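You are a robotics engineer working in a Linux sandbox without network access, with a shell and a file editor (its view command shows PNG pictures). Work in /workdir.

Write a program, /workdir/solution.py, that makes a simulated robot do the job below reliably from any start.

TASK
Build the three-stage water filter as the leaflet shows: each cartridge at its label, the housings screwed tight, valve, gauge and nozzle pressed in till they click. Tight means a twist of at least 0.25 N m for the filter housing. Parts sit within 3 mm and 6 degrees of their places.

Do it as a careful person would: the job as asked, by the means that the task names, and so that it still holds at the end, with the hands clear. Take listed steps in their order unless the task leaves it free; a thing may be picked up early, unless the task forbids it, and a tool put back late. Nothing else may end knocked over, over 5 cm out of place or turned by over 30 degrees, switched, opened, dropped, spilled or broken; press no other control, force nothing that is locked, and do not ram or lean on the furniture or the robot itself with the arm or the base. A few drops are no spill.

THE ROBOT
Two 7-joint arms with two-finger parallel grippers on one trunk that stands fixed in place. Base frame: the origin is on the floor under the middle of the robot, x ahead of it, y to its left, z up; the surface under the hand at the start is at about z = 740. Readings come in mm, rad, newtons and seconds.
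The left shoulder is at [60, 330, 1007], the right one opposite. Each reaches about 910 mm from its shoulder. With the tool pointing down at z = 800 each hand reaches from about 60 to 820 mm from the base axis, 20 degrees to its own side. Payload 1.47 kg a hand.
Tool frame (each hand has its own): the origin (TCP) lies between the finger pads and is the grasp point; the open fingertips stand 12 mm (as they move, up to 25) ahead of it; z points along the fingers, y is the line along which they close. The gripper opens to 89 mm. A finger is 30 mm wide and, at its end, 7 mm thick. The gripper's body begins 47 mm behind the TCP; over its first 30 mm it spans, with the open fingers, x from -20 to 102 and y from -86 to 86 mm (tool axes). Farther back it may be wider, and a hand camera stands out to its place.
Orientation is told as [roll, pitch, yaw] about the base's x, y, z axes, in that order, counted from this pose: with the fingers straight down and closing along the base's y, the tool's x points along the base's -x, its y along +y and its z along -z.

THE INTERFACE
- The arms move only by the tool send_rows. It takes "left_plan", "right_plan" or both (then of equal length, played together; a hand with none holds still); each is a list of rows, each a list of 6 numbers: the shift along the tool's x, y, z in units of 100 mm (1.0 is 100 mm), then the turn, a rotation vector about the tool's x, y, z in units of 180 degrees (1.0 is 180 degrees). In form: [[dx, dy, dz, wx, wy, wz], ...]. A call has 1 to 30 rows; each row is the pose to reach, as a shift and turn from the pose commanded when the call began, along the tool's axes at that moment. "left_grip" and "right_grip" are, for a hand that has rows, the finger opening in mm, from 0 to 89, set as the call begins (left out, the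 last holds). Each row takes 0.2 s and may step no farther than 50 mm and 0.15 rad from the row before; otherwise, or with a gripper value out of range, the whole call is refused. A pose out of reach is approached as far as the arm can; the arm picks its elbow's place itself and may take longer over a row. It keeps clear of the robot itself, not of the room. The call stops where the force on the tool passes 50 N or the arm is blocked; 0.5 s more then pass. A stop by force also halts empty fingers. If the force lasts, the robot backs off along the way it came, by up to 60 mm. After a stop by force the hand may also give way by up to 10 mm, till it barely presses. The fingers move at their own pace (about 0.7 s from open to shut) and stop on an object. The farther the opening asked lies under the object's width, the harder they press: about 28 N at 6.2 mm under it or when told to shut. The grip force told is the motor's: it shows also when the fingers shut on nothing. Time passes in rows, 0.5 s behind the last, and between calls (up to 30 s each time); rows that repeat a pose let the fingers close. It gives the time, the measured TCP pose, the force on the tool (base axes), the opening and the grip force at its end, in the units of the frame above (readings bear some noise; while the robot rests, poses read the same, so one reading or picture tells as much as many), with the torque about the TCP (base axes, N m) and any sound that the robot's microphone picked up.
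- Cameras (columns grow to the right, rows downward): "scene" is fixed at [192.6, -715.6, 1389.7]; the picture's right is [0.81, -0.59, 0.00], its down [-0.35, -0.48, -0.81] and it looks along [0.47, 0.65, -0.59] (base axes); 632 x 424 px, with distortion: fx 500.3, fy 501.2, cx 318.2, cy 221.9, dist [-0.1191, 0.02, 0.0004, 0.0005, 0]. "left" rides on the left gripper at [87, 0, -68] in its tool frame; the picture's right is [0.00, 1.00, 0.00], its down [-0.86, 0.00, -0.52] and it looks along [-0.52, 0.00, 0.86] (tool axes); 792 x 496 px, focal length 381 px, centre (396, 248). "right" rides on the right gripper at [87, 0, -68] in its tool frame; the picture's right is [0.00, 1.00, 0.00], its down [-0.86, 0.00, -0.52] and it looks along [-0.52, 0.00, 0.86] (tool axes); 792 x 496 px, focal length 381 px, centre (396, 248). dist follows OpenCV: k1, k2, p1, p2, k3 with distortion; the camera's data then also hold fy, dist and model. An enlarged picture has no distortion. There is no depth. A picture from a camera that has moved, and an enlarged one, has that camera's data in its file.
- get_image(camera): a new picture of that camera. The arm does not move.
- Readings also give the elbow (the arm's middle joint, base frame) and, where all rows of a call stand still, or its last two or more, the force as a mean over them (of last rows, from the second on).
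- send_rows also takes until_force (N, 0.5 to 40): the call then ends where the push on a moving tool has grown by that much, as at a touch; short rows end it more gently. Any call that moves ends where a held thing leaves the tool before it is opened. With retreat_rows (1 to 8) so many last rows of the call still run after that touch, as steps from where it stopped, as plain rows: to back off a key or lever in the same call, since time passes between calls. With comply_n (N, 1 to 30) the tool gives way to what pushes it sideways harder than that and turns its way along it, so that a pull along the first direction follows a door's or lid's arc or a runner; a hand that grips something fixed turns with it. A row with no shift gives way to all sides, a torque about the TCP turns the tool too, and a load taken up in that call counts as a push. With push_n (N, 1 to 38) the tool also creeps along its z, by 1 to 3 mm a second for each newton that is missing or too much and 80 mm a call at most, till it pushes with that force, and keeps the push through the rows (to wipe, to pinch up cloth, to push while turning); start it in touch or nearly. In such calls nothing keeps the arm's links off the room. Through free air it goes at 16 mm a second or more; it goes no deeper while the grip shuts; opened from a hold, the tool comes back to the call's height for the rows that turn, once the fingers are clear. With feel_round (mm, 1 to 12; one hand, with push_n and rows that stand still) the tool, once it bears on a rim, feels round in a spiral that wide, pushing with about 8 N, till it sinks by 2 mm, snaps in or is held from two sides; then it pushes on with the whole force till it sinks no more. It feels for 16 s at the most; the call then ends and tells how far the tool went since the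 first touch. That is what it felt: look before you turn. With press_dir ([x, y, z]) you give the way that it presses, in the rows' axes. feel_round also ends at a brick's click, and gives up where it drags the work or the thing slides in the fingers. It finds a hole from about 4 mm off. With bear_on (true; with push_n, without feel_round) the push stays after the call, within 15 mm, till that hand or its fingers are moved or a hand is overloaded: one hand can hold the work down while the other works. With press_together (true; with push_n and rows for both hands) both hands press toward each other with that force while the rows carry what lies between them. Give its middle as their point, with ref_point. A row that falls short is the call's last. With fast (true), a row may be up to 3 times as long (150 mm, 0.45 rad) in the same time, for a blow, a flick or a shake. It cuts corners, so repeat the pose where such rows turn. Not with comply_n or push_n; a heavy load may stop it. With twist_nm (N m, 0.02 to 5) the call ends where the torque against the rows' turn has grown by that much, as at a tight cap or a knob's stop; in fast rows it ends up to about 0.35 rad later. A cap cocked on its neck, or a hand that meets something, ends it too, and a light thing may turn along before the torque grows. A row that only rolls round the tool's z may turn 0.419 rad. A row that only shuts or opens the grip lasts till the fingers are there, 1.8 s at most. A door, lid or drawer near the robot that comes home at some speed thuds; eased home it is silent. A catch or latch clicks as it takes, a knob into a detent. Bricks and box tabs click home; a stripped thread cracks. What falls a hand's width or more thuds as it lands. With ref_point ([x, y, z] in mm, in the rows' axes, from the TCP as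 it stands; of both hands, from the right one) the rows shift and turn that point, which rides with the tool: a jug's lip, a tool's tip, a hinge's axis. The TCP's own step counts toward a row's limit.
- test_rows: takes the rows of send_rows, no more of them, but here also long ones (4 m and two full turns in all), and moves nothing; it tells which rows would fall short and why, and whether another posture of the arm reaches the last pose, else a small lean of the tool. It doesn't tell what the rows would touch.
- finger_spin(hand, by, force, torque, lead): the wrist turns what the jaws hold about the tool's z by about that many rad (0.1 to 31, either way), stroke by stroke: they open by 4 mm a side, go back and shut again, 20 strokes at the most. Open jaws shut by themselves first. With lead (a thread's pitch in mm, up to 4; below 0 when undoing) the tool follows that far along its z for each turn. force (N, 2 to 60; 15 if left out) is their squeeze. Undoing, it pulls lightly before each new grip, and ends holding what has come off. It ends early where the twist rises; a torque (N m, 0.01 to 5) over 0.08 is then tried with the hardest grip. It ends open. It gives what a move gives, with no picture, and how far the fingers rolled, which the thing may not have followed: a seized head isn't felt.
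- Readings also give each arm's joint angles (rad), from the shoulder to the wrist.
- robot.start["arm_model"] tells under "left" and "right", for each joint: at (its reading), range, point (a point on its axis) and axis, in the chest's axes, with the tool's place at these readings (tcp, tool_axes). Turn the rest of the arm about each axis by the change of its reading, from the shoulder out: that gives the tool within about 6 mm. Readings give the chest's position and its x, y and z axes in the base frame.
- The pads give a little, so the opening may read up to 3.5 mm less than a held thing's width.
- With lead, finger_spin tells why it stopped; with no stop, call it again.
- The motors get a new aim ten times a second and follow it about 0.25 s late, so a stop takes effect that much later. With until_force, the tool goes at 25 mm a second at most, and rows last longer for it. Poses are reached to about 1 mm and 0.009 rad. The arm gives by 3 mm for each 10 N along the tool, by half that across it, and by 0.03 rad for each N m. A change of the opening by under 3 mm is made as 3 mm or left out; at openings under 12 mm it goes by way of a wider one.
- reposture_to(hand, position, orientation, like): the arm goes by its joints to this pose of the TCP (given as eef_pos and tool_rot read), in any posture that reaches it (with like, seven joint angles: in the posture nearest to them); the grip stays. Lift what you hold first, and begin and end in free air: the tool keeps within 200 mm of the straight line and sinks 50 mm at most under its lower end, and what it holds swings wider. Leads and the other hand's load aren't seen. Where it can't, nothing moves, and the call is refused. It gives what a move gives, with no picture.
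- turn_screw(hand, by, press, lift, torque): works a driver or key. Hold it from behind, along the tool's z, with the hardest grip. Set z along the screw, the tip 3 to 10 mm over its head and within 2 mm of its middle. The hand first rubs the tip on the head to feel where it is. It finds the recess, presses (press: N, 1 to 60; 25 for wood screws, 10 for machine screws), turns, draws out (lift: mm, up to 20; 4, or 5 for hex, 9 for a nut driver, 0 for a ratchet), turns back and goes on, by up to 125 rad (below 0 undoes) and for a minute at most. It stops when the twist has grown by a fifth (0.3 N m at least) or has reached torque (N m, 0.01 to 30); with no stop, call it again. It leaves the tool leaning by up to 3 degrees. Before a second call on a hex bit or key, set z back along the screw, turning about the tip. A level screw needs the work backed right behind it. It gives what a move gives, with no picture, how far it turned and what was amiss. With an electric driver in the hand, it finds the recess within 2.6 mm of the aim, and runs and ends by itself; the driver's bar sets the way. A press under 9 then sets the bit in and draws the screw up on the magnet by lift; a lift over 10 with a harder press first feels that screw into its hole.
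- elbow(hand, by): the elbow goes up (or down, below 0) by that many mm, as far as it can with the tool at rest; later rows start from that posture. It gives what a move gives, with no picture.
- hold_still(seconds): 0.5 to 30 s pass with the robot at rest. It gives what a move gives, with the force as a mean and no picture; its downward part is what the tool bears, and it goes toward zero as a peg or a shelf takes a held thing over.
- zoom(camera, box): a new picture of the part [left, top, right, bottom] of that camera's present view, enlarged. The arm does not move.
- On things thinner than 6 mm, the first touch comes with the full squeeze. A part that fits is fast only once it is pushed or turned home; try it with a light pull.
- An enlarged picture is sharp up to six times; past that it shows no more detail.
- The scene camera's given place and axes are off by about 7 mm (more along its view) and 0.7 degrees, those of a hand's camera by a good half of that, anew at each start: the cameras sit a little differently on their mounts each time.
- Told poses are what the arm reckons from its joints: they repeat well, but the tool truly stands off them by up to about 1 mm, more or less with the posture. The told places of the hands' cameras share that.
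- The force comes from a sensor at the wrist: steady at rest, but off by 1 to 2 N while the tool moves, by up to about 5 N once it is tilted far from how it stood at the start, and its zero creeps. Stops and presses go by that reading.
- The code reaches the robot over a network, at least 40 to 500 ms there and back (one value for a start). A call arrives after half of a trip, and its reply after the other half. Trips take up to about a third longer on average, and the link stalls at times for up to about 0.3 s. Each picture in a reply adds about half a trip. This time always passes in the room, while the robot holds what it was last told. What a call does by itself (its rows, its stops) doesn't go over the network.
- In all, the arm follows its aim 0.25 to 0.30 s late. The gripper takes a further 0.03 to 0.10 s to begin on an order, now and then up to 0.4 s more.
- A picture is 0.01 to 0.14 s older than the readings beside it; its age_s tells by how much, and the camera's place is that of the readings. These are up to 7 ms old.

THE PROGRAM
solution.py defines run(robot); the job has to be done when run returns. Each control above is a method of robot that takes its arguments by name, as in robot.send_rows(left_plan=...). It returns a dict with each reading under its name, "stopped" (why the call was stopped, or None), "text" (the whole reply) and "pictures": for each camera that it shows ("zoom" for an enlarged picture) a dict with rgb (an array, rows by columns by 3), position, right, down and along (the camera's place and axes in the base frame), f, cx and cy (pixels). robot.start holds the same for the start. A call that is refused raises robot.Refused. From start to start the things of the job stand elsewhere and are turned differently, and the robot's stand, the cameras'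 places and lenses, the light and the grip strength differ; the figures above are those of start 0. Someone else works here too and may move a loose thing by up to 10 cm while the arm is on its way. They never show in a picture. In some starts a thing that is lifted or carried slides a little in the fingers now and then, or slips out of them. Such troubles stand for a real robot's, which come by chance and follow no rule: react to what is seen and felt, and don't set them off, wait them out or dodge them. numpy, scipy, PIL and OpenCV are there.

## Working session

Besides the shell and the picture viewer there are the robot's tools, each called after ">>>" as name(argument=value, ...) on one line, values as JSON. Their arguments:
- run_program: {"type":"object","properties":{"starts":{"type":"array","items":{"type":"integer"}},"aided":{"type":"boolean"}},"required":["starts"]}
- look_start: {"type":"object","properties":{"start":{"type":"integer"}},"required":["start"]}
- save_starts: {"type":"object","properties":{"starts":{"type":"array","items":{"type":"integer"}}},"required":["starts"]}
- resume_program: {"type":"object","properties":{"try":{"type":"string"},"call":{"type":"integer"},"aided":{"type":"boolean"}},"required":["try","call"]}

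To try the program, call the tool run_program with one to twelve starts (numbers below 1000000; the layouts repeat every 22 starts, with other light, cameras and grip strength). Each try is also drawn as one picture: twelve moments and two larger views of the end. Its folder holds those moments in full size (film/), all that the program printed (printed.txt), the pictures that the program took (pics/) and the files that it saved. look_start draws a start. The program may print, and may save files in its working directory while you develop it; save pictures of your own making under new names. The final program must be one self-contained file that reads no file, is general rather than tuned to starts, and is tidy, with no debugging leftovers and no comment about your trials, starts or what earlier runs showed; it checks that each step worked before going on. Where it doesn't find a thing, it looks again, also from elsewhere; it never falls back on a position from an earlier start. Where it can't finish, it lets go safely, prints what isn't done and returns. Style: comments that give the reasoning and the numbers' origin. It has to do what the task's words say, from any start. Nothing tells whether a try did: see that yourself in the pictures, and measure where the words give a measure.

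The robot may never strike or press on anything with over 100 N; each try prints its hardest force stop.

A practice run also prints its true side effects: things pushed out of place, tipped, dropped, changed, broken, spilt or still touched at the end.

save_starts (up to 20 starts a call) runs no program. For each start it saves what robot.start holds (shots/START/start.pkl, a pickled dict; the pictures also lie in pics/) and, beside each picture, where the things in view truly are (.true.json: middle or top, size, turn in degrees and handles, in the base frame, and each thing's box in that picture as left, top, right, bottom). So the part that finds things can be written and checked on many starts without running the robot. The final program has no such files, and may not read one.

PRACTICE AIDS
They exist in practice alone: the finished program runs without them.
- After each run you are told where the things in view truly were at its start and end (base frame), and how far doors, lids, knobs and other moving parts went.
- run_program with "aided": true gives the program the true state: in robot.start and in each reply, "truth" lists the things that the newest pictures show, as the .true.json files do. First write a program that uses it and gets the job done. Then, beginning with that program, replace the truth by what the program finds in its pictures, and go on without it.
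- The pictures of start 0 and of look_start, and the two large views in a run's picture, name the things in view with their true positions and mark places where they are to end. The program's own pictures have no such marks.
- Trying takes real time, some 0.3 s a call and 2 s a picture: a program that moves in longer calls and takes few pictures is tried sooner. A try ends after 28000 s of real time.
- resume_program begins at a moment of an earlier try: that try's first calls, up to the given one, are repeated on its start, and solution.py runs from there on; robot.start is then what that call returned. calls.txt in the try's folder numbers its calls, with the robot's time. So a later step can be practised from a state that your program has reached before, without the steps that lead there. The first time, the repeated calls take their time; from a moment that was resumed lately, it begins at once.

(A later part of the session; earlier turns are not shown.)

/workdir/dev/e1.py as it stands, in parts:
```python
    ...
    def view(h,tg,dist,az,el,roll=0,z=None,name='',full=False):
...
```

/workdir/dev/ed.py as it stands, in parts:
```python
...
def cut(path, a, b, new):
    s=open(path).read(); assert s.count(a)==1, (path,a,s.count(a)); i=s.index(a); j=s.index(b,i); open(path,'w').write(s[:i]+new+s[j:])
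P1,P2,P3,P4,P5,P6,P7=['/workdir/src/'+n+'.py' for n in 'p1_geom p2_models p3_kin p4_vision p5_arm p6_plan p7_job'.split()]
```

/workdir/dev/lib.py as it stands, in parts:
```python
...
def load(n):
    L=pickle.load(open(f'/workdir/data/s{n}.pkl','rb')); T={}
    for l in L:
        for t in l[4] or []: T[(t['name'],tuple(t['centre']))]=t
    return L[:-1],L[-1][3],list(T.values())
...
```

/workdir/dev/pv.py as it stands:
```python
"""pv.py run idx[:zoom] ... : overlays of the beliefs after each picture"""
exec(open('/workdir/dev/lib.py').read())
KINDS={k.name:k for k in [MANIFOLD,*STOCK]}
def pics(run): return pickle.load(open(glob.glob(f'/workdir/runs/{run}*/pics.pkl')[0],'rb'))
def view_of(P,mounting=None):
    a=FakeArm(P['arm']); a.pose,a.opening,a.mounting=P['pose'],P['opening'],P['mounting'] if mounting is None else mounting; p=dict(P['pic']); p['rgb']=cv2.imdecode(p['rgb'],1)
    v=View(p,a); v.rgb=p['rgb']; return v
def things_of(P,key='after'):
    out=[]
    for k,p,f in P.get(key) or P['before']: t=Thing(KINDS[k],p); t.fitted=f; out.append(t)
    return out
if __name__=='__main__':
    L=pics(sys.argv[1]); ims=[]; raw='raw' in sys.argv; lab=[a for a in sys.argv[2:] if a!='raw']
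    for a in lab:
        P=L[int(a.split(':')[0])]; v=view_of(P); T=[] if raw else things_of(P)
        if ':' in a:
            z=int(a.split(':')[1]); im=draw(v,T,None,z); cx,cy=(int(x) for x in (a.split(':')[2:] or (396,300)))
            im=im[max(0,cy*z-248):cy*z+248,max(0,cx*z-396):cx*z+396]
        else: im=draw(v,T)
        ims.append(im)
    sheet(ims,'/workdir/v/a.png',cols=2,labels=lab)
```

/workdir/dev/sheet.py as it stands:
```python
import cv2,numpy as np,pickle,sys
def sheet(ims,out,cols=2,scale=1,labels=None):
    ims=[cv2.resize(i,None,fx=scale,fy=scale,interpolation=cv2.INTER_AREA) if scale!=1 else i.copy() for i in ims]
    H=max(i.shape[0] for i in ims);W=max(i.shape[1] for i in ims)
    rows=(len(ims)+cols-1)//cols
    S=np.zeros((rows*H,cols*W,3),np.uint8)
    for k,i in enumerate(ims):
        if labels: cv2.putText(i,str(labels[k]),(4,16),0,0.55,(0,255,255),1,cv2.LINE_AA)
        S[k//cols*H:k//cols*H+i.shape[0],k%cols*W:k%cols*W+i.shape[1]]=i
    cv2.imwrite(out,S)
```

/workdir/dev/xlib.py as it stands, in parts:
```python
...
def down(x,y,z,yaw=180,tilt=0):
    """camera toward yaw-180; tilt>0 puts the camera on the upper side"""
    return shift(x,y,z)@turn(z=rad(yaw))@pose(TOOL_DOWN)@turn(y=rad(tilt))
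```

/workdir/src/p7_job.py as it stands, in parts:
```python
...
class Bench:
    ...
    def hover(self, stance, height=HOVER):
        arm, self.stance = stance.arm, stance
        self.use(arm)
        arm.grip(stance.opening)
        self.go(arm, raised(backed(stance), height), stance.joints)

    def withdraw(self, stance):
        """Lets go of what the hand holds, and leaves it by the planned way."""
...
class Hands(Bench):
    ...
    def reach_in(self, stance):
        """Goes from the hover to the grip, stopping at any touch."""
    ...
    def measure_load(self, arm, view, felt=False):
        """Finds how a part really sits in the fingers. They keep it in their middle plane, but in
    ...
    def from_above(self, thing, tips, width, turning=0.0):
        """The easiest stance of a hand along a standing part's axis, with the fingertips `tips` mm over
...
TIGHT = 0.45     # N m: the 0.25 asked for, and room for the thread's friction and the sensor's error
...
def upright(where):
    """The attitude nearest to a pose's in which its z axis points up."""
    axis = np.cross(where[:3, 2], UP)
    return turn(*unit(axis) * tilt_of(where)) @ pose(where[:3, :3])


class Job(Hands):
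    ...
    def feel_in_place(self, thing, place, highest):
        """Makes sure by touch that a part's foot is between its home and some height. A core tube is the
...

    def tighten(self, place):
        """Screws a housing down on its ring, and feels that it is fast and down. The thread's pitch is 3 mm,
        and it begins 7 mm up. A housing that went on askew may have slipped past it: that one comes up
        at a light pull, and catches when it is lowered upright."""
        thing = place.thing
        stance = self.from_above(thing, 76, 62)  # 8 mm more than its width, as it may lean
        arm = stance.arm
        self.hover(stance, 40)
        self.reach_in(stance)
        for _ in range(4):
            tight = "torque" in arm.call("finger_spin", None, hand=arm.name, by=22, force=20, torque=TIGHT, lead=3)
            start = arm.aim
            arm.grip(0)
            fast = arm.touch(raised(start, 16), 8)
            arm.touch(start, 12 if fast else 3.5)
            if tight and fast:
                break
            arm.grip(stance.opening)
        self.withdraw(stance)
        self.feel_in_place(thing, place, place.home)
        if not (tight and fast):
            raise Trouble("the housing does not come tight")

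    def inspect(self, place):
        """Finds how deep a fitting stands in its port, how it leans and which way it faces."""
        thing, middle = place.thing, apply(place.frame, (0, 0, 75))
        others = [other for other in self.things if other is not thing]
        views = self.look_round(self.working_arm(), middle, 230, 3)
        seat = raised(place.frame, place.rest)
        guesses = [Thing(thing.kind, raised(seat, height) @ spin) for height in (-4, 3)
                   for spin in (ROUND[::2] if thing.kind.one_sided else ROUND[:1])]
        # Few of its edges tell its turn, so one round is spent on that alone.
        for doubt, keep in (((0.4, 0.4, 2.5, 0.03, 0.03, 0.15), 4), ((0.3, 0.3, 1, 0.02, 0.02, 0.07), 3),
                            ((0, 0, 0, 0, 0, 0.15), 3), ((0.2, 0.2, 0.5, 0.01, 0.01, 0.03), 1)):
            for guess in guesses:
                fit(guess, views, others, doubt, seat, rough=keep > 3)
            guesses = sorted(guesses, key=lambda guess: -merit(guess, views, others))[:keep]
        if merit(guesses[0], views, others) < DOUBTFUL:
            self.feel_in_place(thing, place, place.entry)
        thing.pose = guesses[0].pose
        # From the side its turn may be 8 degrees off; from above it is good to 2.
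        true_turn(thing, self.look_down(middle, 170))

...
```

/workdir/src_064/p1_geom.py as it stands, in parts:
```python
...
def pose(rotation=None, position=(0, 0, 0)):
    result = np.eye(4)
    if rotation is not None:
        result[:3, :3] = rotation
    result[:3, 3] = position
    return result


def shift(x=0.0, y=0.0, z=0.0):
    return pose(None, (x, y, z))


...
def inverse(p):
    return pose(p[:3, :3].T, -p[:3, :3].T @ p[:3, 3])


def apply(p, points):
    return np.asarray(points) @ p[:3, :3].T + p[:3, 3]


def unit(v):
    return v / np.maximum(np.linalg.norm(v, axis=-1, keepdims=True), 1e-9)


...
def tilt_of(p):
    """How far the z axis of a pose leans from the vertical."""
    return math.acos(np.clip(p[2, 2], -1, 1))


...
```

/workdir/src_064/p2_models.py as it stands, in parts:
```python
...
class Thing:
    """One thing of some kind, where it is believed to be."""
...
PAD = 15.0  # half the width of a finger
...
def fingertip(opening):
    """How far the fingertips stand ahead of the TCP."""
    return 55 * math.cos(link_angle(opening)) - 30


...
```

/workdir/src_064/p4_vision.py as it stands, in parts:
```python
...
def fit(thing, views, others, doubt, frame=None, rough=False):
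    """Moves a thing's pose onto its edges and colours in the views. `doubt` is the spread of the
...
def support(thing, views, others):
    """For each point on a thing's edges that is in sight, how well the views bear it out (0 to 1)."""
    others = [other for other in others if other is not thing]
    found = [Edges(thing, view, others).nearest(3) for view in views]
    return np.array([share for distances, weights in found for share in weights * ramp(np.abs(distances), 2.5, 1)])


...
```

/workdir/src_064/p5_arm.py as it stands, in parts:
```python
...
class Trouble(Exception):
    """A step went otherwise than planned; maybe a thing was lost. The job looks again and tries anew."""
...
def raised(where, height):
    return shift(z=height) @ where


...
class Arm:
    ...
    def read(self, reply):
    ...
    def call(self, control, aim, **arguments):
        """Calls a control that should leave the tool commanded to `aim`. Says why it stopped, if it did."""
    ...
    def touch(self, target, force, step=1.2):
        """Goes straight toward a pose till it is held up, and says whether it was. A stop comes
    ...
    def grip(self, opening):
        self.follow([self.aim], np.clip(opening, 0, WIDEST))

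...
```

```bash
cd /workdir; cut -c1-220 runs/066_start3005/log.txt | sed -E "s/stopped in row [0-9]+ \((left|right) hand\): the force on the tool changed.*/TOUCH/"
```

```text
==  call 440 t 0 cpu 2
==  call 440 t 0 cpu 2
==  11 filter housing call 440 t 0 cpu 2
> take filter housing
  > come_to filter housing
    # 441 1185s L send 1 {'left_grip': 65.72} [640.4  70.3 962.4] F [-0.4  0.4 -0.4] Tz 0.0 w 66.0  
    # 442 1187s L repo   [762.5 522.4 905.7] F [-0.5  0.1 -0.4] Tz 0.05 w 66.0  
    # 443 1188s L send 3  [762.8 522.4 845.4] F [-0.4  0.2 -0.5] Tz 0.03 w 66.0  
    # 444 picture 0 left come_to
  < come_to left lean 32/60 cost 1.5 w 52 s 0 o 66 back 0/0 err [1.  0.6 0. ] tilt 90/90 yaw 102/50.0
  # 445 1195s L send 28 {'until_force': 5} [763.1 522.8 775.6] F [-0.3  0.2 -0.2] Tz 0.04 w 66.0  
  # 446 1196s L send 1 {'left_grip': 39.72} [763.1 522.8 775.5] F [-0.3  0.1 -0.3] Tz 0.04 w 52.4  
  # 447 1197s L send 1 {'left_grip': 0.0} [763.1 522.8 775.5] F [-0.4  0.1  0.2] Tz 0.04 w 52.4  
  # 448 1200s L send 10 {'until_force': 14} [763.3 522.8 805.6] F [-0.3  0.4 -1. ] Tz 0.02 w 52.4  
> insert filter housing
  # 449 1202s L send 5  [763.2 522.4 910.6] F [ 0.   0.3 -0.8] Tz 0.02 w 52.4  
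  # 450 1204s L repo   [ 582.2  256.1 1188.4] F [-0.4  0.7 -1.1] Tz -0.02 w 52.4  
  # 451 1205s L repo   [634.9 -24.7 947.5] F [ 0.   1.  -2.4] Tz -0.09 w 52.4  
  # 452 picture 1 left aim
  > measure_load
  < measure_load [639.8 -18.9 882.8] share 0.39 err [-14.7 -15.4   2.8] tilt 1/0 yaw 60/-120.0
  > mouth filter housing
  < mouth [ -0.3   0.1 118.1]
  # 453 1210s L send 2  [635.2 -24.1 936.9] F [ 0.3  0.8 -2.1] Tz -0.03 w 50.8  
  > lower
    # 454 1213s L send 16 {'until_force': 3.5} [635.7 -24.2 925.4] F [ 0.1  1.  -0.7] Tz -0.06 w 50.8 TOUCH
    # 455 1214s L send 7 {'until_force': 3.5} [635.8 -24.1 924.4] F [-0.2  0.6 -1.2] Tz -0.08 w 50.8 TOUCH
    # 456 1216s L send 6 {'until_force': 3.5} [635.6 -24.3 922.6] F [ 0.5  0.9 -0.3] Tz -0.04 w 50.8 TOUCH
    # 457 1218s L send 5 {'until_force': 3.5} [635.6 -24.2 922.6] F [ 0.5  1.1 -0.4] Tz -0.04 w 50.8 TOUCH
    # 458 1235s L send 2 {'push_n': 5, 'feel_round': 4} [634.  -21.4 921.8] F [2.3 0.6 2.7] Tz -0.04 w 50.8  ['the left tool went since the first touch: [-1.0, 2.8, -0.6]']
    # 459 1236s L send 1  [633.5 -21.2 922.2] F [1.8 0.5 1.4] Tz -0.03 w 50.8  
    # 460 1238s L send 30 {'until_force': 3.5} [634.4 -21.3 922. ] F [1.2 0.6 0.2] Tz -0.03 w 50.8 TOUCH
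    # 461 1240s L send 30 {'until_force': 3.5} [633.6 -21.7 921.9] F [1.1 0.8 0.4] Tz -0.06 w 50.8 TOUCH
    # 462 1241s L send 30 {'until_force': 3.5} [633.9 -21.5 921.7] F [1.3 1.1 0.2] Tz -0.04 w 50.8 TOUCH
  # 463 1242s L send 3  [633.  -21.3 945.4] F [ 0.2  0.8 -2.4] Tz -0.06 w 50.8  
  # 464 1243s L send 1  [635.  -24.2 946.2] F [ 0.   1.  -2.2] Tz -0.09 w 50.8  
  # 465 picture 2 left aim
  > measure_load
  < measure_load [637.9 -18.1 882.8] share 0.37 err [-12.2 -13.1   5.6] tilt 4/12 yaw 61/-114.0
  > mouth filter housing
  < mouth [ -0.3   0.1 118.1]
  # 466 1247s L send 1  [633.6 -26.  945.1] F [ 0.4  1.2 -2.1] Tz -0.08 w 50.8  
  # 467 picture 3 left aim
  > measure_load
  < measure_load [636.2 -20.3 867.1] share 0.60 err [-11.2 -10.8 -11.3] tilt 8/8 yaw 61/-114.0
  > mouth filter housing
  < mouth [ -0.5  -0.  117.9]
  # 468 1250s L send 2  [630.2 -31.6 957.7] F [ 0.7  1.1 -2.7] Tz -0.04 w 50.8  
  # 469 picture 4 left aim
  > measure_load
  < measure_load [640.2 -16.8 882.3] share 0.58 err [-10.3  -9.  -13.8] tilt 1/1 yaw 61/-114.0
  > mouth filter housing
  < mouth [  0.   0. 118.]
  # 470 1252s L send 2  [629.  -32.7 947.7] F [ 0.6  1.1 -2. ] Tz -0.02 w 50.8  
  # 471 1252s L send 1  [630.3 -32.3 947. ] F [ 0.3  1.1 -2. ] Tz -0.07 w 50.8  
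  > lower
    # 472 1256s L send 16 {'until_force': 3.5} [630.7 -32.8 927.5] F [ 0.3  1.  -2.1] Tz -0.06 w 50.8  
    # 473 1259s L send 30 {'until_force': 3.5} [631.  -32.5 919. ] F [ 0.3  1.1 -0.7] Tz -0.05 w 50.8 TOUCH
    # 474 1261s L send 30 {'until_force': 3.5} [630.9 -32.8 919. ] F [ 0.6  1.1 -0.6] Tz -0.04 w 50.4 TOUCH
    # 475 1278s L send 2 {'push_n': 5, 'feel_round': 4} [632.2 -35.2 914.7] F [0.  2.  2.8] Tz -0.04 w 46.9  ['the left tool went since the first touch: [1.8, -2.0, -4.1]']
    # 476 1279s L send 1  [632.1 -35.3 914.7] F [-0.1  1.8  1.4] Tz -0.06 w 46.9  
    # 477 1281s L send 30 {'until_force': 3.5} [632.1 -35.4 914.6] F [ 0.   1.2 -0.4] Tz -0.06 w 46.9 TOUCH
    # 478 1287s L send 30 {'until_force': 3.5} [632.3 -35.8 879.2] F [ 0.1  1.1 -1.9] Tz -0.07 w 46.9  
    # 479 1292s L send 22 {'until_force': 3.5} [631.8 -36.1 853.6] F [-0.7  0.7 -1. ] Tz -0.01 w 46.9  
  # 480 1293s L send 1  [631.8 -36.  853.6] F [-0.6  0.7 -1.7] Tz -0.01 w 46.9  
  # 481 1295s L send 1 {'left_grip': 65.8} [632.5 -35.6 853.7] F [ 0.5  0.9 -1.4] Tz -0.04 w 65.6  
  # 482 1296s L send 6  [604.4 -68.1 867.4] F [ 0.5  1.2 -1.6] Tz -0.06 w 65.6  
  # 483 1299s L send 7  [603.7 -68.3 938. ] F [ 0.1  1.1 -1.3] Tz -0.1 w 65.6  
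  # 484 picture 5 left insert
  > seen_at filter housing
  < seen_at merit 0.17 err [ 1.2  0.  -1. ] tilt 0/0 yaw -90/-118.0
> tighten filter housing
  # 485 1300s L send 1  [603.7 -67.8 953. ] F [ 0.6  1.2 -1.3] Tz -0.05 w 65.6  
  # 486 1302s L repo   [ 534.8  402.3 1098.8] F [ 0.2  1.  -0.6] Tz 0.04 w 65.6  
  # 487 1304s L repo   [ 249.4  479.8 1130. ] F [-0.1  0.8 -0.3] Tz 0.01 w 65.6  
  # 488 1305s R send 1 {'right_grip': 76.0} [ 250.6 -479.9 1129.6] F [-0.8  0.9  0.5] Tz 0.0 w 75.7  
  # 489 1308s R repo   [ 529.6 -369.  1101.4] F [-0.6  0.7  0.6] Tz -0.01 w 75.7  
  # 490 1310s R repo   [641.7 -18.7 918.1] F [-0.7  1.1  0.3] Tz 0.0 w 75.7  
  # 491 1315s R send 16 {'until_force': 5} [641.5 -18.1 877.6] F [-0.7  0.9  0.6] Tz -0.01 w 75.7  
  # 492 1384s R fing  {'by': 22, 'force': 20, 'torque': 0.45, 'lead': 3} [640.5 -17.6 871.2] F [-0.5  1.2  0.6] Tz -0.01 w 66.0 the twist at the wrist rose to the torque asked for ['fingers rolled: 15.673', 'strokes: 8']
  # 493 1386s R send 1 {'right_grip': 0.0} [640.5 -17.6 871.2] F [ 0.4 -0.3  0.9] Tz 0.38 w 52.8  
  # 494 1388s R send 14 {'until_force': 8} [640.5 -17.6 871.2] F [-1.5  2.7  0.6] Tz -0.47 w 52.8 TOUCH
  # 495 1390s R send 14 {'until_force': 8} [640.5 -17.6 871.2] F [-1.8  2.4  0.5] Tz -0.49 w 52.8 TOUCH
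  # 496 1391s R send 1 {'right_grip': 76.0} [640.6 -17.6 871.3] F [-0.5  1.2  0.5] Tz -0.02 w 75.9  
  # 497 1393s R send 7  [640.  -17.6 941.2] F [-0.3  1.3  0.3] Tz -0.02 w 75.9  
  > feel_in_place filter housing filter housing
    > set_fingers_on filter housing
      # 498 1395s R send 1 {'right_grip': 0.0} [639.8 -17.1 941.5] F [-0.4  1.   0.3] Tz -0.02 w 0.0  
      # 499 1397s R repo   [640.  -18.3 942.9] F [-0.6  1.1  0.4] Tz -0.01 w 0.0  
      # 500 1399s R repo   [641.2 -18.  945.7] F [-0.4  1.1  0.4] Tz -0.01 w 0.0  
      # 501 1406s R send 30 {'until_force': 3} [641.3 -17.8 909.5] F [-0.4  1.2  0.5] Tz -0.01 w 0.0  
      # 502 1410s R send 20 {'until_force': 3} [641.4 -17.6 892.4] F [-0.4  0.9  1.2] Tz 0.0 w 0.0 TOUCH
      # 503 1412s R send 6 {'until_force': 3} [641.3 -17.6 892.4] F [-0.5  0.7  1.1] Tz 0.0 w 0.0 TOUCH
    < set_fingers_on 34.1
    # 504 1413s R send 3  [640.9 -18.2 960.7] F [-0.3  1.2 -0.2] Tz -0.01 w 0.0  
==  12 inlet valve call 504 t 1413 cpu 11
END calls 504 t 1413 cpu 11 pics 6
```

```bash
cd /workdir; python3 - <<'EOF'
exec(open('/workdir/dev/ed.py').read())
cut(P7,'    def tighten(self, place):','    def inspect(self, place):','''    def tighten(self, place):
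        """Screws a housing down on its ring, and feels that it is down. The thread's pitch is 3 mm, and it
        begins 7 mm up. A housing that went on askew may have slipped past it and turn freely: that one
        comes up at a light pull, and catches when it is lowered upright. A tight one is not gripped
        again, as the wrist might loosen it."""
        thing = place.thing
        stance = self.from_above(thing, 76, 62)  # 8 mm more than its width, as it may lean
        arm = stance.arm
        self.hover(stance, 40)
        self.reach_in(stance)
        for _ in range(4):
            tight = "torque" in arm.call("finger_spin", None, hand=arm.name, by=22, force=20, torque=TIGHT, lead=3)
            if tight:
                break
            start = arm.aim
            arm.grip(0)
            if not arm.touch(raised(start, 16), 8):
                arm.touch(start, 3.5)
            arm.grip(stance.opening)
        self.withdraw(stance)
        self.feel_in_place(thing, place, place.home)
        if not tight:
            raise Trouble("the housing does not come tight")

''')
EOF
for r in runs/0[3-6]*; do if [ -f $r/log.txt ] && [ -f $r/pics.pkl ]; then n=$(grep -c "< measure_load.*err" $r/log.txt); [ $n -gt 0 ] && echo -n "$(basename $r):$n "; fi; done; echo; cat src/p4_vision.py | sed -n 1,260p
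```

```text
032_start0:7 034_start0:27 036_start0:3 037_start0:6 038_start0:9 039_start2:6 040_start1:8 040_start2:28 042_start1:21 042_start2:6 045_start1:6 045_start5:6 046_start2:21 046_start8:4 047_start5:21 047_start8:21 048_start126:25 049_start123:21 050_start116:24 050_start130:22 051_start120:21 051_start129:10 051_start131:21 052_start110:21 052_start113:9 052_start114:23 052_start117:22 053_start113:22 053_start119:23 053_start121:22 054_start122:11 054_start124:31 054_start125:22 055_start127:15 056_start127:6 057_start118:21 057_start128:21 058_start128:2 060_start1003:21 060_start1007:6 060_start1010:11 060_start1017:21 066_start3005:4 

# ---------------------------------------------------------------------------
# Seeing. Colours suggest where a thing may be; its model's edges, matched with
# the edges in the pictures, then say whether and exactly where it is there.
# ---------------------------------------------------------------------------

FAINT = 5.0  # grey levels per pixel: an edge this steep counts half; the grain makes about 1.5
TRIALS = np.random.default_rng(0).normal(size=(2500, 6)) * (np.arange(2500) > 0)[:, None]
USUAL_CAST = np.float32((1.03, 1, 0.91))  # of the table under the room's warm light
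CELL = 4.0   # mm, of the plan of the table on which colours are gathered


def ramp(values, zero, one):
    return np.clip((values - zero) / (one - zero), 0, 1)


def morph(image, operation, size):
    return cv2.morphologyEx(image, operation, np.ones((size, size)))


def twist(x):
    return shift(*x[:3]) @ turn(*x[3:])


class View:
    """One picture of a hand's camera."""

    def __init__(self, picture, arm):
        self.arm, self.tool, self.opening = arm, arm.pose, round(arm.opening)
        axes = np.column_stack([picture[name] for name in ("right", "down", "along")])
        self.told = pose(Rotation.from_matrix(axes).as_matrix(), picture["position"])
        self.focal, self.centre = picture["f"], np.array([picture["cx"], picture["cy"]]) - 0.5
        rgb = cv2.GaussianBlur(picture["rgb"].astype(np.float32), (0, 0), 0.8)
        # Most of what is not strongly coloured is the grey table, which gives light and colour cast away.
        rgb /= USUAL_CAST
        some = rgb[::4, ::4].reshape(-1, 3)
        plain = some[(some.min(1) > 0.78 * some.max(1)) & (some.max(1) > 70)]
        rgb /= np.median(plain, axis=0) if len(plain) > 300 else 130
        self.size = rgb.shape[1::-1]
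        self.colours = self.sort_colours(rgb)
        grey = rgb.mean(2, keepdims=True)
        vivid = 75 * (grey + 1.5 * (rgb - grey))  # edges between colours are trusted more than those of shadows
        self.slopes = [cv2.Sobel(vivid, -1, *order, scale=1 / 8) for order in ((1, 0), (0, 1))]
        self.align()

    @staticmethod
    def sort_colours(rgb):
        """How well each pixel passes for each colour. The table is (1, 1, 1); the bounds are
        those between which the parts stay from deep shade to glare."""
        light = rgb.mean(2)
        warm, cold = ((rgb[..., i] - rgb[..., 1]) / (3 * light + 0.1) for i in (0, 2))
        hue, depth = np.degrees(np.arctan2(cold, warm)), np.hypot(warm, cold)
        plain = ramp(depth, 0.09, 0.05)
        contrast = morph(light, cv2.MORPH_GRADIENT, 5)
        streaks = morph(morph(light, cv2.MORPH_TOPHAT, 11), cv2.MORPH_DILATE, 3)
        cracks = morph(light, cv2.MORPH_BLACKHAT, 7)
        slots = morph(morph(cracks / (light + cracks + 0.1), cv2.MORPH_CLOSE, 13), cv2.MORPH_OPEN, 5)  # side by side, not alone

        def hues(low, high, least):
            return ramp(hue, low - 7, low) * ramp(hue, high + 7, high) * ramp(depth, least / 2, least)

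        colours = {"blue": hues(95, 145, 0.11), "red": hues(-15, 12, 0.13), "orange": hues(-50, -24, 0.2),
                   "wood": hues(-64, -32, 0.07) * ramp(depth, 0.26, 0.19), "brass": hues(-78, -55, 0.18),
                   "white": plain * ramp(light, 1.1, 1.35), "dark": plain * ramp(light, 0.85, 0.6),
                   "busy": plain * ramp(contrast, 0.15, 0.45), "gleam": plain * ramp(streaks, 0.1, 0.35),
                   "slotted": ramp(morph(depth, cv2.MORPH_DILATE, 5), 0.14, 0.07) * ramp(slots, 0.03, 0.12),
                   "pink": ramp(warm, 0, 0.15), "table": ramp(depth, 0.07, 0.04) * ramp(light, 0.3, 0.5)}
        return {name: (255 * share).astype(np.uint8) for name, share in colours.items()}

    def align(self):
        """Takes on the camera's mounting as it is known now."""
        self.frame = self.told @ self.arm.mounting
        self.back, self.eye = inverse(self.frame), self.frame[:3, 3]
        self.free = 1 - self.outline(fingers(self.opening), self.tool, 4)

    def project(self, points):
        local = apply(self.back, points)
        return self.centre + self.focal * local[..., :2] / np.maximum(local[..., 2:], 1), local[..., 2]

    def outline(self, solids, where, margin):
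        """The pixels that solids cover, and `margin` pixels round them."""
        mask = np.zeros(self.size[::-1], np.uint8)
        for solid in solids:
            pixels, depth = self.project(apply(where, solid.hull))
            if (depth > 10).sum() > 2:
                cv2.fillConvexPoly(mask, cv2.convexHull(pixels[depth > 10].round().astype(np.int32)), 1)
        return cv2.dilate(mask, np.ones((2 * margin + 1,) * 2))

    def sample(self, image, pixels):
        pixels = np.float32(pixels).reshape(len(pixels), -1, 2)
        return cv2.remap(image, pixels, None, cv2.INTER_LINEAR)

    def sees(self, points, things=()):
        pixels, depth = self.project(points)
        seen = (depth > 20) & (pixels > 4).all(1) & (pixels < np.array(self.size) - 5).all(1)
        seen[seen] = self.free[tuple(pixels[seen, ::-1].round().astype(int).T)] > 0
        for thing in things:
            seen[seen] = ~thing.hides(points[seen], self.eye)
        return seen

    def on_plan(self, image, height, corner, cells):
        """An image of this view as it falls on a level plane, in cells from `corner` on."""
        lens = np.array([[self.focal, 0, self.centre[0]], [0, self.focal, self.centre[1]], [0, 0, 1]])
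        plane = np.array([[CELL, 0, corner[0]], [0, CELL, corner[1]], [0, 0, height], [0, 0, 1]])
        return cv2.warpPerspective(image, lens @ self.back[:3] @ plane, tuple(cells),
                                   flags=cv2.WARP_INVERSE_MAP | cv2.INTER_LINEAR)


class Edges:
    """A thing's visible edges in one view, and what the picture shows across each of their points."""

    def __init__(self, thing, view, others):
        self.view = view
        pixel = np.linalg.norm(thing.middle - view.eye) / view.focal
        step = max(1.5, thing.kind.radius / 40, 3 * pixel)
        points, tangents = visible_edges(thing.kind.solids, apply(inverse(thing.pose), view.eye), step)
        points = apply(thing.pose, points)
        seen = view.sees(points, others) | (thing.kind is PADS)
        self.points, tangents = points[seen], tangents[seen] @ thing.pose[:3, :3].T
        self.pixels, depth = view.project(self.points)
        motion = (view.focal * view.back[:2, :3] - (self.pixels - view.centre)[..., None] * view.back[2, :3])
        motion /= depth[:, None, None]
        self.normals = unit((motion @ tangents[..., None])[..., 0])[:, ::-1] * (1, -1)
        self.pixels_per_mm = (self.normals[:, None] @ motion)[:, 0]

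    def slopes(self, frame):
        """By how many pixels each point moves across its edge with a twist in the given frame."""
        linear = self.pixels_per_mm @ frame[:3, :3]
        return np.hstack([linear, np.cross(apply(inverse(frame), self.points), linear)])

    def crests(self, reach):
        """For each point and each pixel up to `reach` across its edge: how clear an edge runs
        there alongside it (0 to 1), and its exact distance."""
        offsets = np.arange(-reach - 1, reach + 2)
        if not len(self.points):
            return np.zeros((2, 0, 2 * reach + 1))
        spots = self.pixels[:, None] + offsets[:, None] * self.normals[:, None]
        gx, gy = (self.view.sample(image, spots) for image in self.view.slopes)
        nx, ny = self.normals.T[..., None, None]
        across = np.linalg.norm(gx * nx + gy * ny, axis=2)
        steep = np.maximum(across - 2 * np.linalg.norm(gx * ny - gy * nx, axis=2), 0)[:, 1:-1]
        before, here, after = across[:, :-2], across[:, 1:-1], across[:, 2:]
        clear = ((here >= before) & (here > after)) * steep ** 2 / (steep ** 2 + FAINT ** 2)
        return clear, offsets[1:-1] + np.clip((after - before) / np.maximum(4 * here - 2 * (before + after), 1e-6), -0.5, 0.5)

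    def nearest(self, reach):
        """The distance to the best edge within `reach` of each point, and its weight."""
        clear, distance = self.crests(reach)
        best = (clear * np.exp(-0.5 * (distance / (0.6 * reach)) ** 2)).argmax(1)[:, None]
        return np.take_along_axis(distance, best, 1)[:, 0], np.take_along_axis(clear, best, 1)[:, 0]


def best_views(thing, views, others, count=3):
    """The views that show a thing largest."""
    some = thing.skin[::len(thing.kind.skin) // 30]
    worth = [view.sees(some, others).mean() / np.linalg.norm(thing.middle - view.eye) for view in views]
    return [views[i] for i in np.argsort(worth)[::-1][:count] if worth[i] > 0.3 * max(worth)]


def robust_step(slopes, distances, weights, so_far, scale):
    """A least-squares step, in units of the prior's spread, that ignores stray edges. As the
    errors of neighbouring points go together, each counts as if it were 2 pixels unsure."""
    step = np.zeros(len(so_far))
    for _ in range(5):
        weighted = slopes.T * weights / (1 + ((distances - slopes @ step) / scale) ** 2) / 2 ** 2
        step = np.linalg.solve(weighted @ slopes + np.eye(len(step)), weighted @ distances - so_far)
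    return step


def colour_shares(thing, views, others, frame=np.eye(4), twists=np.zeros((1, 6))):
    """How much of its telling colours a thing would show after each of some small twists."""
    shares = []
    for colour, points in thing.kind.marks(thing.pose).items():
        seen = [view.sees(points, others if colour in thing.kind.spots else [thing, *others]) for view in views]
        if np.sum(seen) > 5:
            local = apply(inverse(frame), points)
            moved = apply(frame, local + twists[:, None, :3] + np.cross(twists[:, None, 3:], local))
            shares.append(np.hstack([view.sample(view.colours[colour], view.project(moved[:, some])[0])
                                     for view, some in zip(views, seen) if some.any()]).mean(1) / 255)
    return np.mean(shares, 0) if shares else np.full(len(twists), 0.1)


def weigh(kind, edges, colours):
    """One figure from the two kinds of evidence. Chrome mirrors the table, so its outline says less
    than its gleam."""
    trust = 0.4 if "gleam" in kind.spots else 1
    return np.maximum(edges, 0) ** trust * colours ** (1.5 - trust)


def fit(thing, views, others, doubt, frame=None, rough=False):
    """Moves a thing's pose onto its edges and colours in the views. `doubt` is the spread of the
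    pose so far, as a twist in `frame` (if left out: the base's axes, at the thing's middle)."""
    frame = shift(*thing.middle) if frame is None else frame
    start, doubt, total = inverse(frame) @ thing.pose, np.array(doubt, float), np.zeros(6)
    others = [other for other in others if other is not thing]
    # First all points vote on many trial poses: that is not misled by highlights and stripes.
    for share, reach in ((1, 0),) if rough else ((1, 0), (0.35, 0), (0, 3), (0, 2)):
        edges = [Edges(thing, view, others) for view in views]
        if sum(len(e.points) for e in edges) < 10:
            return
        centre = frame @ shift(*total[:3] * doubt[:3])
        slopes = np.vstack([e.slopes(centre) for e in edges]) * doubt
        if share:
            blur = share * np.percentile(np.linalg.norm(slopes, axis=1), 80)
            reach = int(min(2.5 * blur, 50)) + 2
            clear = np.vstack([e.crests(reach)[0] for e in edges])
            width = max(1.5, 0.3 * blur)
            votes = grey_dilation(clear, structure=-(np.arange(-int(width), int(width) + 1)[None] / (width + 1)) ** 2)
            trials = share * TRIALS[:700 if rough else None] * (doubt > 0)
            few = slice(None, None, len(slopes) // 250 + 1)
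            places = np.clip(np.rint(slopes[few] @ trials.T).astype(int) + reach, 0, 2 * reach)
            tally = weigh(thing.kind, np.take_along_axis(votes[few], places, 1).mean(0),
                          colour_shares(thing, views, others, centre, trials * doubt) + 0.05)
            total = total + trials[(tally * (1 - 0.008 * ((total + trials) ** 2).sum(1))).argmax()]
        else:
            distances, weights = (np.concatenate(part) for part in zip(*(e.nearest(reach) for e in edges)))
            total = total + robust_step(slopes, distances, weights, total, reach / 3)
        thing.pose = frame @ twist(total * doubt) @ start


def support(thing, views, others):
    """For each point on a thing's edges that is in sight, how well the views bear it out (0 to 1)."""
    others = [other for other in others if other is not thing]
    found = [Edges(thing, view, others).nearest(3) for view in views]
    return np.array([share for distances, weights in found for share in weights * ramp(np.abs(distances), 2.5, 1)])


def edge_share(thing, views, others):
    shares = support(thing, views, others)
    return shares.mean() if len(shares) > 15 else 0.0


def merit(thing, views, others):
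    """How well the views bear a thing out, from 0 to 1."""
    others = [other for other in others if other is not thing]
    return weigh(thing.kind, edge_share(thing, views, others), colour_shares(thing, views, others)[0])


def red_turn(thing, view, mark):
    """By how much a thing is turned about its axis from its pose so far, as told by some points of a red
    mark. The gauge's needle is thinner than a pixel's blur, so it only tinges the white."""
    angles = np.radians(np.arange(360))
    points = apply(thing.pose, mark @ axis_turns(UP, angles).transpose(0, 2, 1))
    tinge = view.sample(view.colours["pink"], view.project(points)[0]).mean(1)
    peak = np.maximum(tinge - (tinge.max() + np.median(tinge)) / 2, 0)
    return np.angle(peak @ np.exp(1j * angles))


def spout_turn(nozzle, view):
    """The same for the nozzle, from the way in which the streaks of light run along the top of its spout."""
    points = apply(nozzle.pose, list(itertools.product(spread(8, 21, 0.5), spread(-5.5, 5.5, 0.25), (78,))))
    pixels = view.project(points)[0]
    slopes = np.stack([view.sample(image, pixels)[:, 0] for image in view.slopes], 2)
    x, y = (slopes @ (view.project(points + axis)[0] - pixels)[..., None] for axis in nozzle.pose[:3, :2].T)
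    streaks = -(x + 1j * y) ** 2  # a streak has no direction, so its angle counts double
    double = np.angle(streaks.sum())
    for _ in range(3):
        double = np.angle(streaks[np.abs(wrap(np.angle(streaks) - double)) < 0.6].sum())
    return double / 2
```

```bash
cd /workdir; cat > dev/t81.py <<'EOF'
"""collects the pictures of measure_load that have truth"""
exec(open('/workdir/dev/pv.py').read().split("\nif __name__")[0])
out=[]
for d in sorted(glob.glob('/workdir/runs/0[4-9]*')):
    r=d.split('/')[-1]
    if int(r[:3])<46 or not os.path.exists(d+'/pics.pkl'): continue
    L=pickle.load(open(d+'/pics.pkl','rb')); last=None
    for i,P in enumerate(L):
        if P['where'] in('aim','push_past_seal') and P['load'] is not None and P['truth']:
            k=P['before'][P['load']][0]
            if k=='seal ring': continue
            if any(x['name']==k for x in P['truth']):
                first=not(i and L[i-1]['where'] in('aim','push_past_seal') and L[i-1]['load']==P['load'])
                out.append((r,i,first,P))
pickle.dump(out,open('/workdir/data/loads.pkl','wb')); print(len(out), sum(o[2] for o in out))
for r,i,first,P in out:
    b=things_of(P,'before')[P['load']]; a=things_of(P)[P['load']]
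    c=min([x for x in P['truth'] if x['name']==b.kind.name],key=lambda x:np.linalg.norm(np.array(x['centre'])-b.middle))
    axis=b.pose[:3,2]; side=unit(np.cross(P['pose'][:3,1],axis)); F=np.array([side,np.cross(axis,side),axis])
    e0=F@(c['centre']-b.middle); e1=F@(c['centre']-a.middle)
    if np.linalg.norm(e0)>4 or np.linalg.norm(e1)>3: print(r,i,first,b.kind.name,'true-before',e0.round(1),'true-after',e1.round(1),'tilt',c['tilt'], 'toolz.side %.2f'%(P['pose'][:3,2]@side), 'w',P['opening'])
EOF
grep -q "import os" dev/lib.py || sed -i '1i import os' dev/lib.py; python3 dev/t81.py
```

```text
379 293
047_start8 49 True core tube true-before [ 2.  -0.2 -0.7] true-after [ 2.4 -0.1 -7.2] tilt 0 toolz.side 0.50 w 12.9
048_start126 46 True core tube true-before [-3.7 -0.8 -0.9] true-after [-3.3 -1.6  0.5] tilt 0 toolz.side 0.26 w 12.7
048_start126 52 True core tube true-before [ 0.5  1.  -0.8] true-after [ 0.3 -0.  -4.6] tilt 0 toolz.side 0.26 w 12.7
048_start126 123 True pressure gauge true-before [3.  0.3 1.3] true-after [3.5 0.6 2.4] tilt 8 toolz.side 0.64 w 36.9
048_start126 124 False pressure gauge true-before [3.5 0.5 2.4] true-after [3.3 0.9 2.2] tilt 10 toolz.side 0.67 w 36.9
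049_start123 57 True core tube true-before [ 2.8 -1.2 -0.3] true-after [ 2.3 -0.3 -4.1] tilt 1 toolz.side 0.26 w 12.9
050_start116 92 True pressure gauge true-before [-0.8  0.5 -0.9] true-after [-2.2  0.2  2.4] tilt 0 toolz.side -0.26 w 38.1
050_start116 93 False pressure gauge true-before [-2.3 -0.5  2.7] true-after [-1.8 -0.4  2.7] tilt 1 toolz.side -0.24 w 38.1
050_start116 122 True outlet nozzle true-before [ 0.8 19.7  0.5] true-after [ 0.8 18.5  0.8] tilt 0 toolz.side 0.50 w 18.4
050_start116 123 False outlet nozzle true-before [ 0.2 18.4  1.4] true-after [ 0.  18.4  0.7] tilt 0 toolz.side 0.50 w 18.4
050_start130 69 True inlet valve true-before [-7.2  1.  -0.1] true-after [-2.5  0.3 -0.4] tilt 0 toolz.side -1.00 w 26.5
050_start130 82 True pressure gauge true-before [ 0.7 -0.4 -1.1] true-after [ 3.3 -0.5 -1.1] tilt 0 toolz.side 0.64 w 36.8
050_start130 83 False pressure gauge true-before [ 3.4  0.2 -3.5] true-after [ 3.7 -0.   0.2] tilt 1 toolz.side 0.63 w 36.8
051_start129 56 True core tube true-before [ 2.7 -2.  -0.4] true-after [ 0.9 -3.6 -0.4] tilt 2 toolz.side 0.26 w 12.8
051_start129 59 True core tube true-before [ 3.8 -1.2  0.6] true-after [ 4.4 -2.8 -4. ] tilt 0 toolz.side 0.26 w 12.8
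051_start131 67 False inlet valve true-before [-0.9  3.1 -0.4] true-after [-1.2  2.9 -0.6] tilt 2 toolz.side 0.87 w 26.4
051_start131 77 True pressure gauge true-before [-0.8  1.9 -0.9] true-after [-1.3  2.7  0.3] tilt 0 toolz.side 0.50 w 36.7
051_start131 78 False pressure gauge true-before [-0.9  2.7  0.9] true-after [-1.4  2.6  0.9] tilt 1 toolz.side 0.49 w 36.7
052_start114 68 True filter housing true-before [ 1.1  0.3 -0.3] true-after [ 2.5 -0.1 18.3] tilt 0 toolz.side -0.77 w 53.6
052_start114 114 False outlet nozzle true-before [-2.3  0.5  0.1] true-after [ 3.6  0.9 -1.1] tilt 0 toolz.side 0.65 w 18.4
053_start121 58 True resin cartridge true-before [ -2.6   0.8 -23.9] true-after [ 0.5  0.  -0.7] tilt 0 toolz.side 0.26 w 36.8
054_start124 88 False filter housing true-before [ 0.1  0.2 16.8] true-after [ 4.2  0.9 16.6] tilt 1 toolz.side 0.97 w 53.2
054_start124 89 False filter housing true-before [ 2.9  1.1 17.1] true-after [-1.   1.  17.1] tilt 5 toolz.side 0.99 w 53.2
054_start124 90 False filter housing true-before [ 0.6  0.8 18. ] true-after [ 0.6  0.8 17.7] tilt 1 toolz.side 0.98 w 53.2
054_start124 91 False filter housing true-before [-1.1  0.4 20.2] true-after [-1.7  0.1 20. ] tilt 6 toolz.side 0.99 w 53.2
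054_start124 92 False filter housing true-before [-2.9 -0.1 20. ] true-after [-3.9  0.3 18.9] tilt 9 toolz.side 1.00 w 53.2
054_start124 147 False filter housing true-before [-1.6 -0.4 22.9] true-after [-6.3  0.2 22.6] tilt 39 toolz.side 0.78 w 52.4
054_start124 148 False filter housing true-before [-4.2  0.4 23.2] true-after [-15.2   0.5  22.4] tilt 45 toolz.side 0.70 w 52.4
054_start124 149 False filter housing true-before [-10.6  -0.   24.1] true-after [-12.7  -0.2  23.9] tilt 55 toolz.side 0.57 w 52.4
057_start118 83 True inlet valve true-before [ 4.3 -0.4  0. ] true-after [ 3.3 -0.7  0.3] tilt 0 toolz.side 0.64 w 26.4
057_start128 113 True outlet nozzle true-before [-1.3 -6.3  2. ] true-after [-2.3 -7.2 -0.9] tilt 14 toolz.side 0.50 w 29.0
057_start128 114 False outlet nozzle true-before [-2.7 -7.5 -0.3] true-after [-2.6 -7.2  3.1] tilt 16 toolz.side 0.50 w 28.4
066_start3005 1 True filter housing true-before [21.  -0.5 -1.7] true-after [21.3 -0.6 -2.7] tilt 0 toolz.side 0.87 w 52.4
066_start3005 2 False filter housing true-before [19.5  0.1 -5.4] true-after [17.9 -0.5 -5.5] tilt 12 toolz.side 0.87 w 50.8
066_start3005 3 False filter housing true-before [16.9 -0.9 -4.1] true-after [15.5 -1.1 11.4] tilt 8 toolz.side 0.90 w 50.8
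066_start3005 4 False filter housing true-before [15.  -1.4 14.9] true-after [13.5 -1.7 13.8] tilt 1 toolz.side 0.95 w 50.8
```

```bash
cd /workdir; cat > dev/t82.py <<'EOF'
"""scores of all guesses of measure_load, with their errors"""
exec(open('/workdir/dev/pv.py').read().split("\nif __name__")[0])
D=[d for d in pickle.load(open('/workdir/data/loads.pkl','rb')) if d[2]]
part=int(sys.argv[1]); out=[]
for r,i,first,P in D[::-1][part::2]:
    T=things_of(P,'before'); thing=T[P['load']]; view=view_of(P); arm=view.arm; axis=thing.pose[:3,2]
    c=min([x for x in P['truth'] if x['name']==thing.kind.name],key=lambda x:np.linalg.norm(np.array(x['centre'])-thing.middle))
    sideways = unit(np.cross(arm.pose[:3, 1], axis)); sideways*=math.copysign(1,sideways@arm.pose[:3,2])
    pads = apply(arm.pose, (0, 0, fingertip(arm.opening) - PAD))
    frame = pose(np.column_stack([sideways, np.cross(axis, sideways), axis]), thing.pose[:3, 3] + axis * (axis @ (pads - thing.pose[:3, 3])))
    spin = thing.kind.one_sided
    firm, loose = (0.8, 0.6, 1.2, 0.008, 0.02, 0.2 * spin), (2.5, 0.6, 2.5, 0.008, 0.1, 0.3 * spin)
    G=[('firm',0,s,firm) for s in range(-18,7,3)]+[('loose',0,s,loose) for s in range(-15,6,5)]
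    G+=[('out',o,s,loose) for o in (6,12,18,24) for s in (-12,-6,0,6)]
    others=[o for o in T if o is not thing]; start,usual=inverse(frame)@thing.pose,len(support(thing,[view],others)); res=[]
    for tag,o,s,doubt in G:
        g=Thing(thing.kind,frame@shift(o,0,s)@start); fit(g,[view],others,doubt,frame@shift(o)); sp=support(g,[view],others)
        res.append((tag,o,s,(sp-0.3).sum()/max(usual,1),sp.mean() if len(sp) else 0,frame[:3,:3].T@(c['centre']-g.middle),math.degrees(tilt_of(g.pose))))
    out.append((r,i,thing.kind.name,c['tilt'],res))
    if r.startswith('066'):
        for x in sorted(res,key=lambda x:-x[3])[:12]: print(x[:3],'%.2f %.2f'%x[3:5],x[5].round(1),round(x[6]),flush=True)
pickle.dump(out,open(f'/workdir/data/loadscores{part}.pkl','wb'))
EOF
export OMP_NUM_THREADS=1 OPENBLAS_NUM_THREADS=1; (timeout 570 python3 dev/t82.py 1 &) ; time timeout 570 python3 dev/t82.py 0
```

```text
('out', 24, -6) 0.37 0.63 [-1.3  0.1  0.6] 6
('out', 24, 6) 0.36 0.62 [-2.5 -0.6 -0.8] 0
('out', 24, -12) 0.36 0.61 [-1.6  0.2  0.8] 6
('out', 18, -6) 0.35 0.61 [-0.6  0.3  0.6] 6
('out', 18, 0) 0.27 0.55 [0.1 0.3 0.6] 4
('out', 12, -6) 0.24 0.53 [ 5.1 -0.5 -0.3] 5
('out', 18, 6) 0.24 0.52 [ 3.  -0.3  0.5] 5
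('out', 12, 0) 0.22 0.51 [ 5.8 -0.4  0.2] 5
('out', 24, 0) 0.22 0.49 [-4.4 -0.5  0.5] 3
('out', 12, 6) 0.19 0.48 [ 8.  -0.9 -1.7] 1
('out', 6, -6) 0.14 0.43 [15.5 -0.4 -1.1] 6
('loose', 0, 0) 0.12 0.42 [21.6 -0.6 -2.8] 1
real	3m9.736s
user	3m6.478s
sys	0m1.152s
```

```bash
cd /workdir; sleep 20; cat > dev/t83.py <<'EOF'
import pickle,numpy as np
D=pickle.load(open('/workdir/data/loadscores0.pkl','rb'))+pickle.load(open('/workdir/data/loadscores1.pkl','rb'))
def best(res,h):
    return max(res,key=lambda x:x[3]-{'firm':0.03*bool(x[2]),'loose':0.14,'out':h}[x[0]])
for h in (9,0.2,0.17,0.14):
    print('handicap',h)
    E=np.array([np.linalg.norm(best(d[4],h)[5]) for d in D]); print(' mean %.2f  >3: %d >5: %d'%(E.mean(),(E>3).sum(),(E>5).sum()))
    for d in D:
        b=best(d[4],h)
        if b[0]=='out' or h==9 and np.linalg.norm(b[5])>4: o=best(d[4],9); print('  ',d[:4],b[:3],'%.2f %.2f'%b[3:5],b[5].round(1),'| old',o[:3],'%.2f %.2f'%o[3:5],o[5].round(1))
# margins
M=sorted((max(x[3] for x in d[4] if x[0]=='out')-max(x[3]-{'firm':0.03*bool(x[2]),'loose':0.14}[x[0]] for x in d[4] if x[0]!='out'),d[:3]) for d in D)
print([(round(m,2),d) for m,d in M[-12:]])
EOF
python3 dev/t83.py
```

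```text
handicap 9
 mean 1.56  >3: 11 >5: 4
   ('066_start3005', 1, 'filter housing', 0) ('firm', 0, 0) 0.09 0.39 [21.3 -0.6 -2.7] | old ('firm', 0, 0) 0.09 0.39 [21.3 -0.6 -2.7]
   ('052_start114', 68, 'filter housing', 0) ('firm', 0, -18) -0.02 0.28 [-2.5  0.3 18.4] | old ('firm', 0, -18) -0.02 0.28 [-2.5  0.3 18.4]
   ('051_start129', 59, 'core tube', 0) ('firm', 0, 0) 0.20 0.49 [ 2.6 -3.1  0.8] | old ('firm', 0, 0) 0.20 0.49 [ 2.6 -3.1  0.8]
   ('050_start116', 122, 'outlet nozzle', 0) ('firm', 0, 0) 0.23 0.54 [ 0.8 18.5  0.8] | old ('firm', 0, 0) 0.23 0.54 [ 0.8 18.5  0.8]
   ('048_start126', 46, 'core tube', 0) ('firm', 0, -3) 0.31 0.59 [-3.2 -1.7  1.8] | old ('firm', 0, -3) 0.31 0.59 [-3.2 -1.7  1.8]
   ('057_start128', 113, 'outlet nozzle', 14) ('firm', 0, 3) -0.12 0.16 [-2.3 -7.2 -0.9] | old ('firm', 0, 3) -0.12 0.16 [-2.3 -7.2 -0.9]
handicap 0.2
 mean 1.49  >3: 10 >5: 3
   ('066_start3005', 1, 'filter housing', 0) ('out', 24, -6) 0.37 0.63 [-1.3  0.1  0.6] | old ('firm', 0, 0) 0.09 0.39 [21.3 -0.6 -2.7]
handicap 0.17
 mean 1.49  >3: 10 >5: 3
   ('066_start3005', 1, 'filter housing', 0) ('out', 24, -6) 0.37 0.63 [-1.3  0.1  0.6] | old ('firm', 0, 0) 0.09 0.39 [21.3 -0.6 -2.7]
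handicap 0.14
 mean 1.49  >3: 10 >5: 3
   ('066_start3005', 1, 'filter housing', 0) ('out', 24, -6) 0.37 0.63 [-1.3  0.1  0.6] | old ('firm', 0, 0) 0.09 0.39 [21.3 -0.6 -2.7]
   ('050_start130', 69, 'inlet valve', 0) ('out', 12, 0) 0.19 0.49 [ 1.4 -0.3  0.8] | old ('loose', 0, 0) 0.18 0.48 [ 2.5 -0.3 -0.4]
   ('054_start125', 116, 'pressure gauge', 0) ('out', 6, 0) 0.32 0.58 [-2.2 -0.2  0.7] | old ('loose', 0, -5) 0.32 0.57 [-1.1 -0.5  0.7]
[(np.float64(0.05), ('057_start128', 113, 'outlet nozzle')), (np.float64(0.05), ('053_start121', 82, 'inlet valve')), (np.float64(0.05), ('052_start114', 68, 'filter housing')), (np.float64(0.05), ('052_start114', 62, 'resin cartridge')), (np.float64(0.07), ('052_start110', 58, 'resin cartridge')), (np.float64(0.07), ('054_start124', 146, 'filter housing')), (np.float64(0.09), ('058_start128', 15, 'outlet nozzle')), (np.float64(0.1), ('054_start125', 139, 'outlet nozzle')), (np.float64(0.13), ('048_start126', 75, 'filter housing')), (np.float64(0.14), ('054_start125', 116, 'pressure gauge')), (np.float64(0.15), ('050_start130', 69, 'inlet valve')), (np.float64(0.28), ('066_start3005', 1, 'filter housing'))]
```

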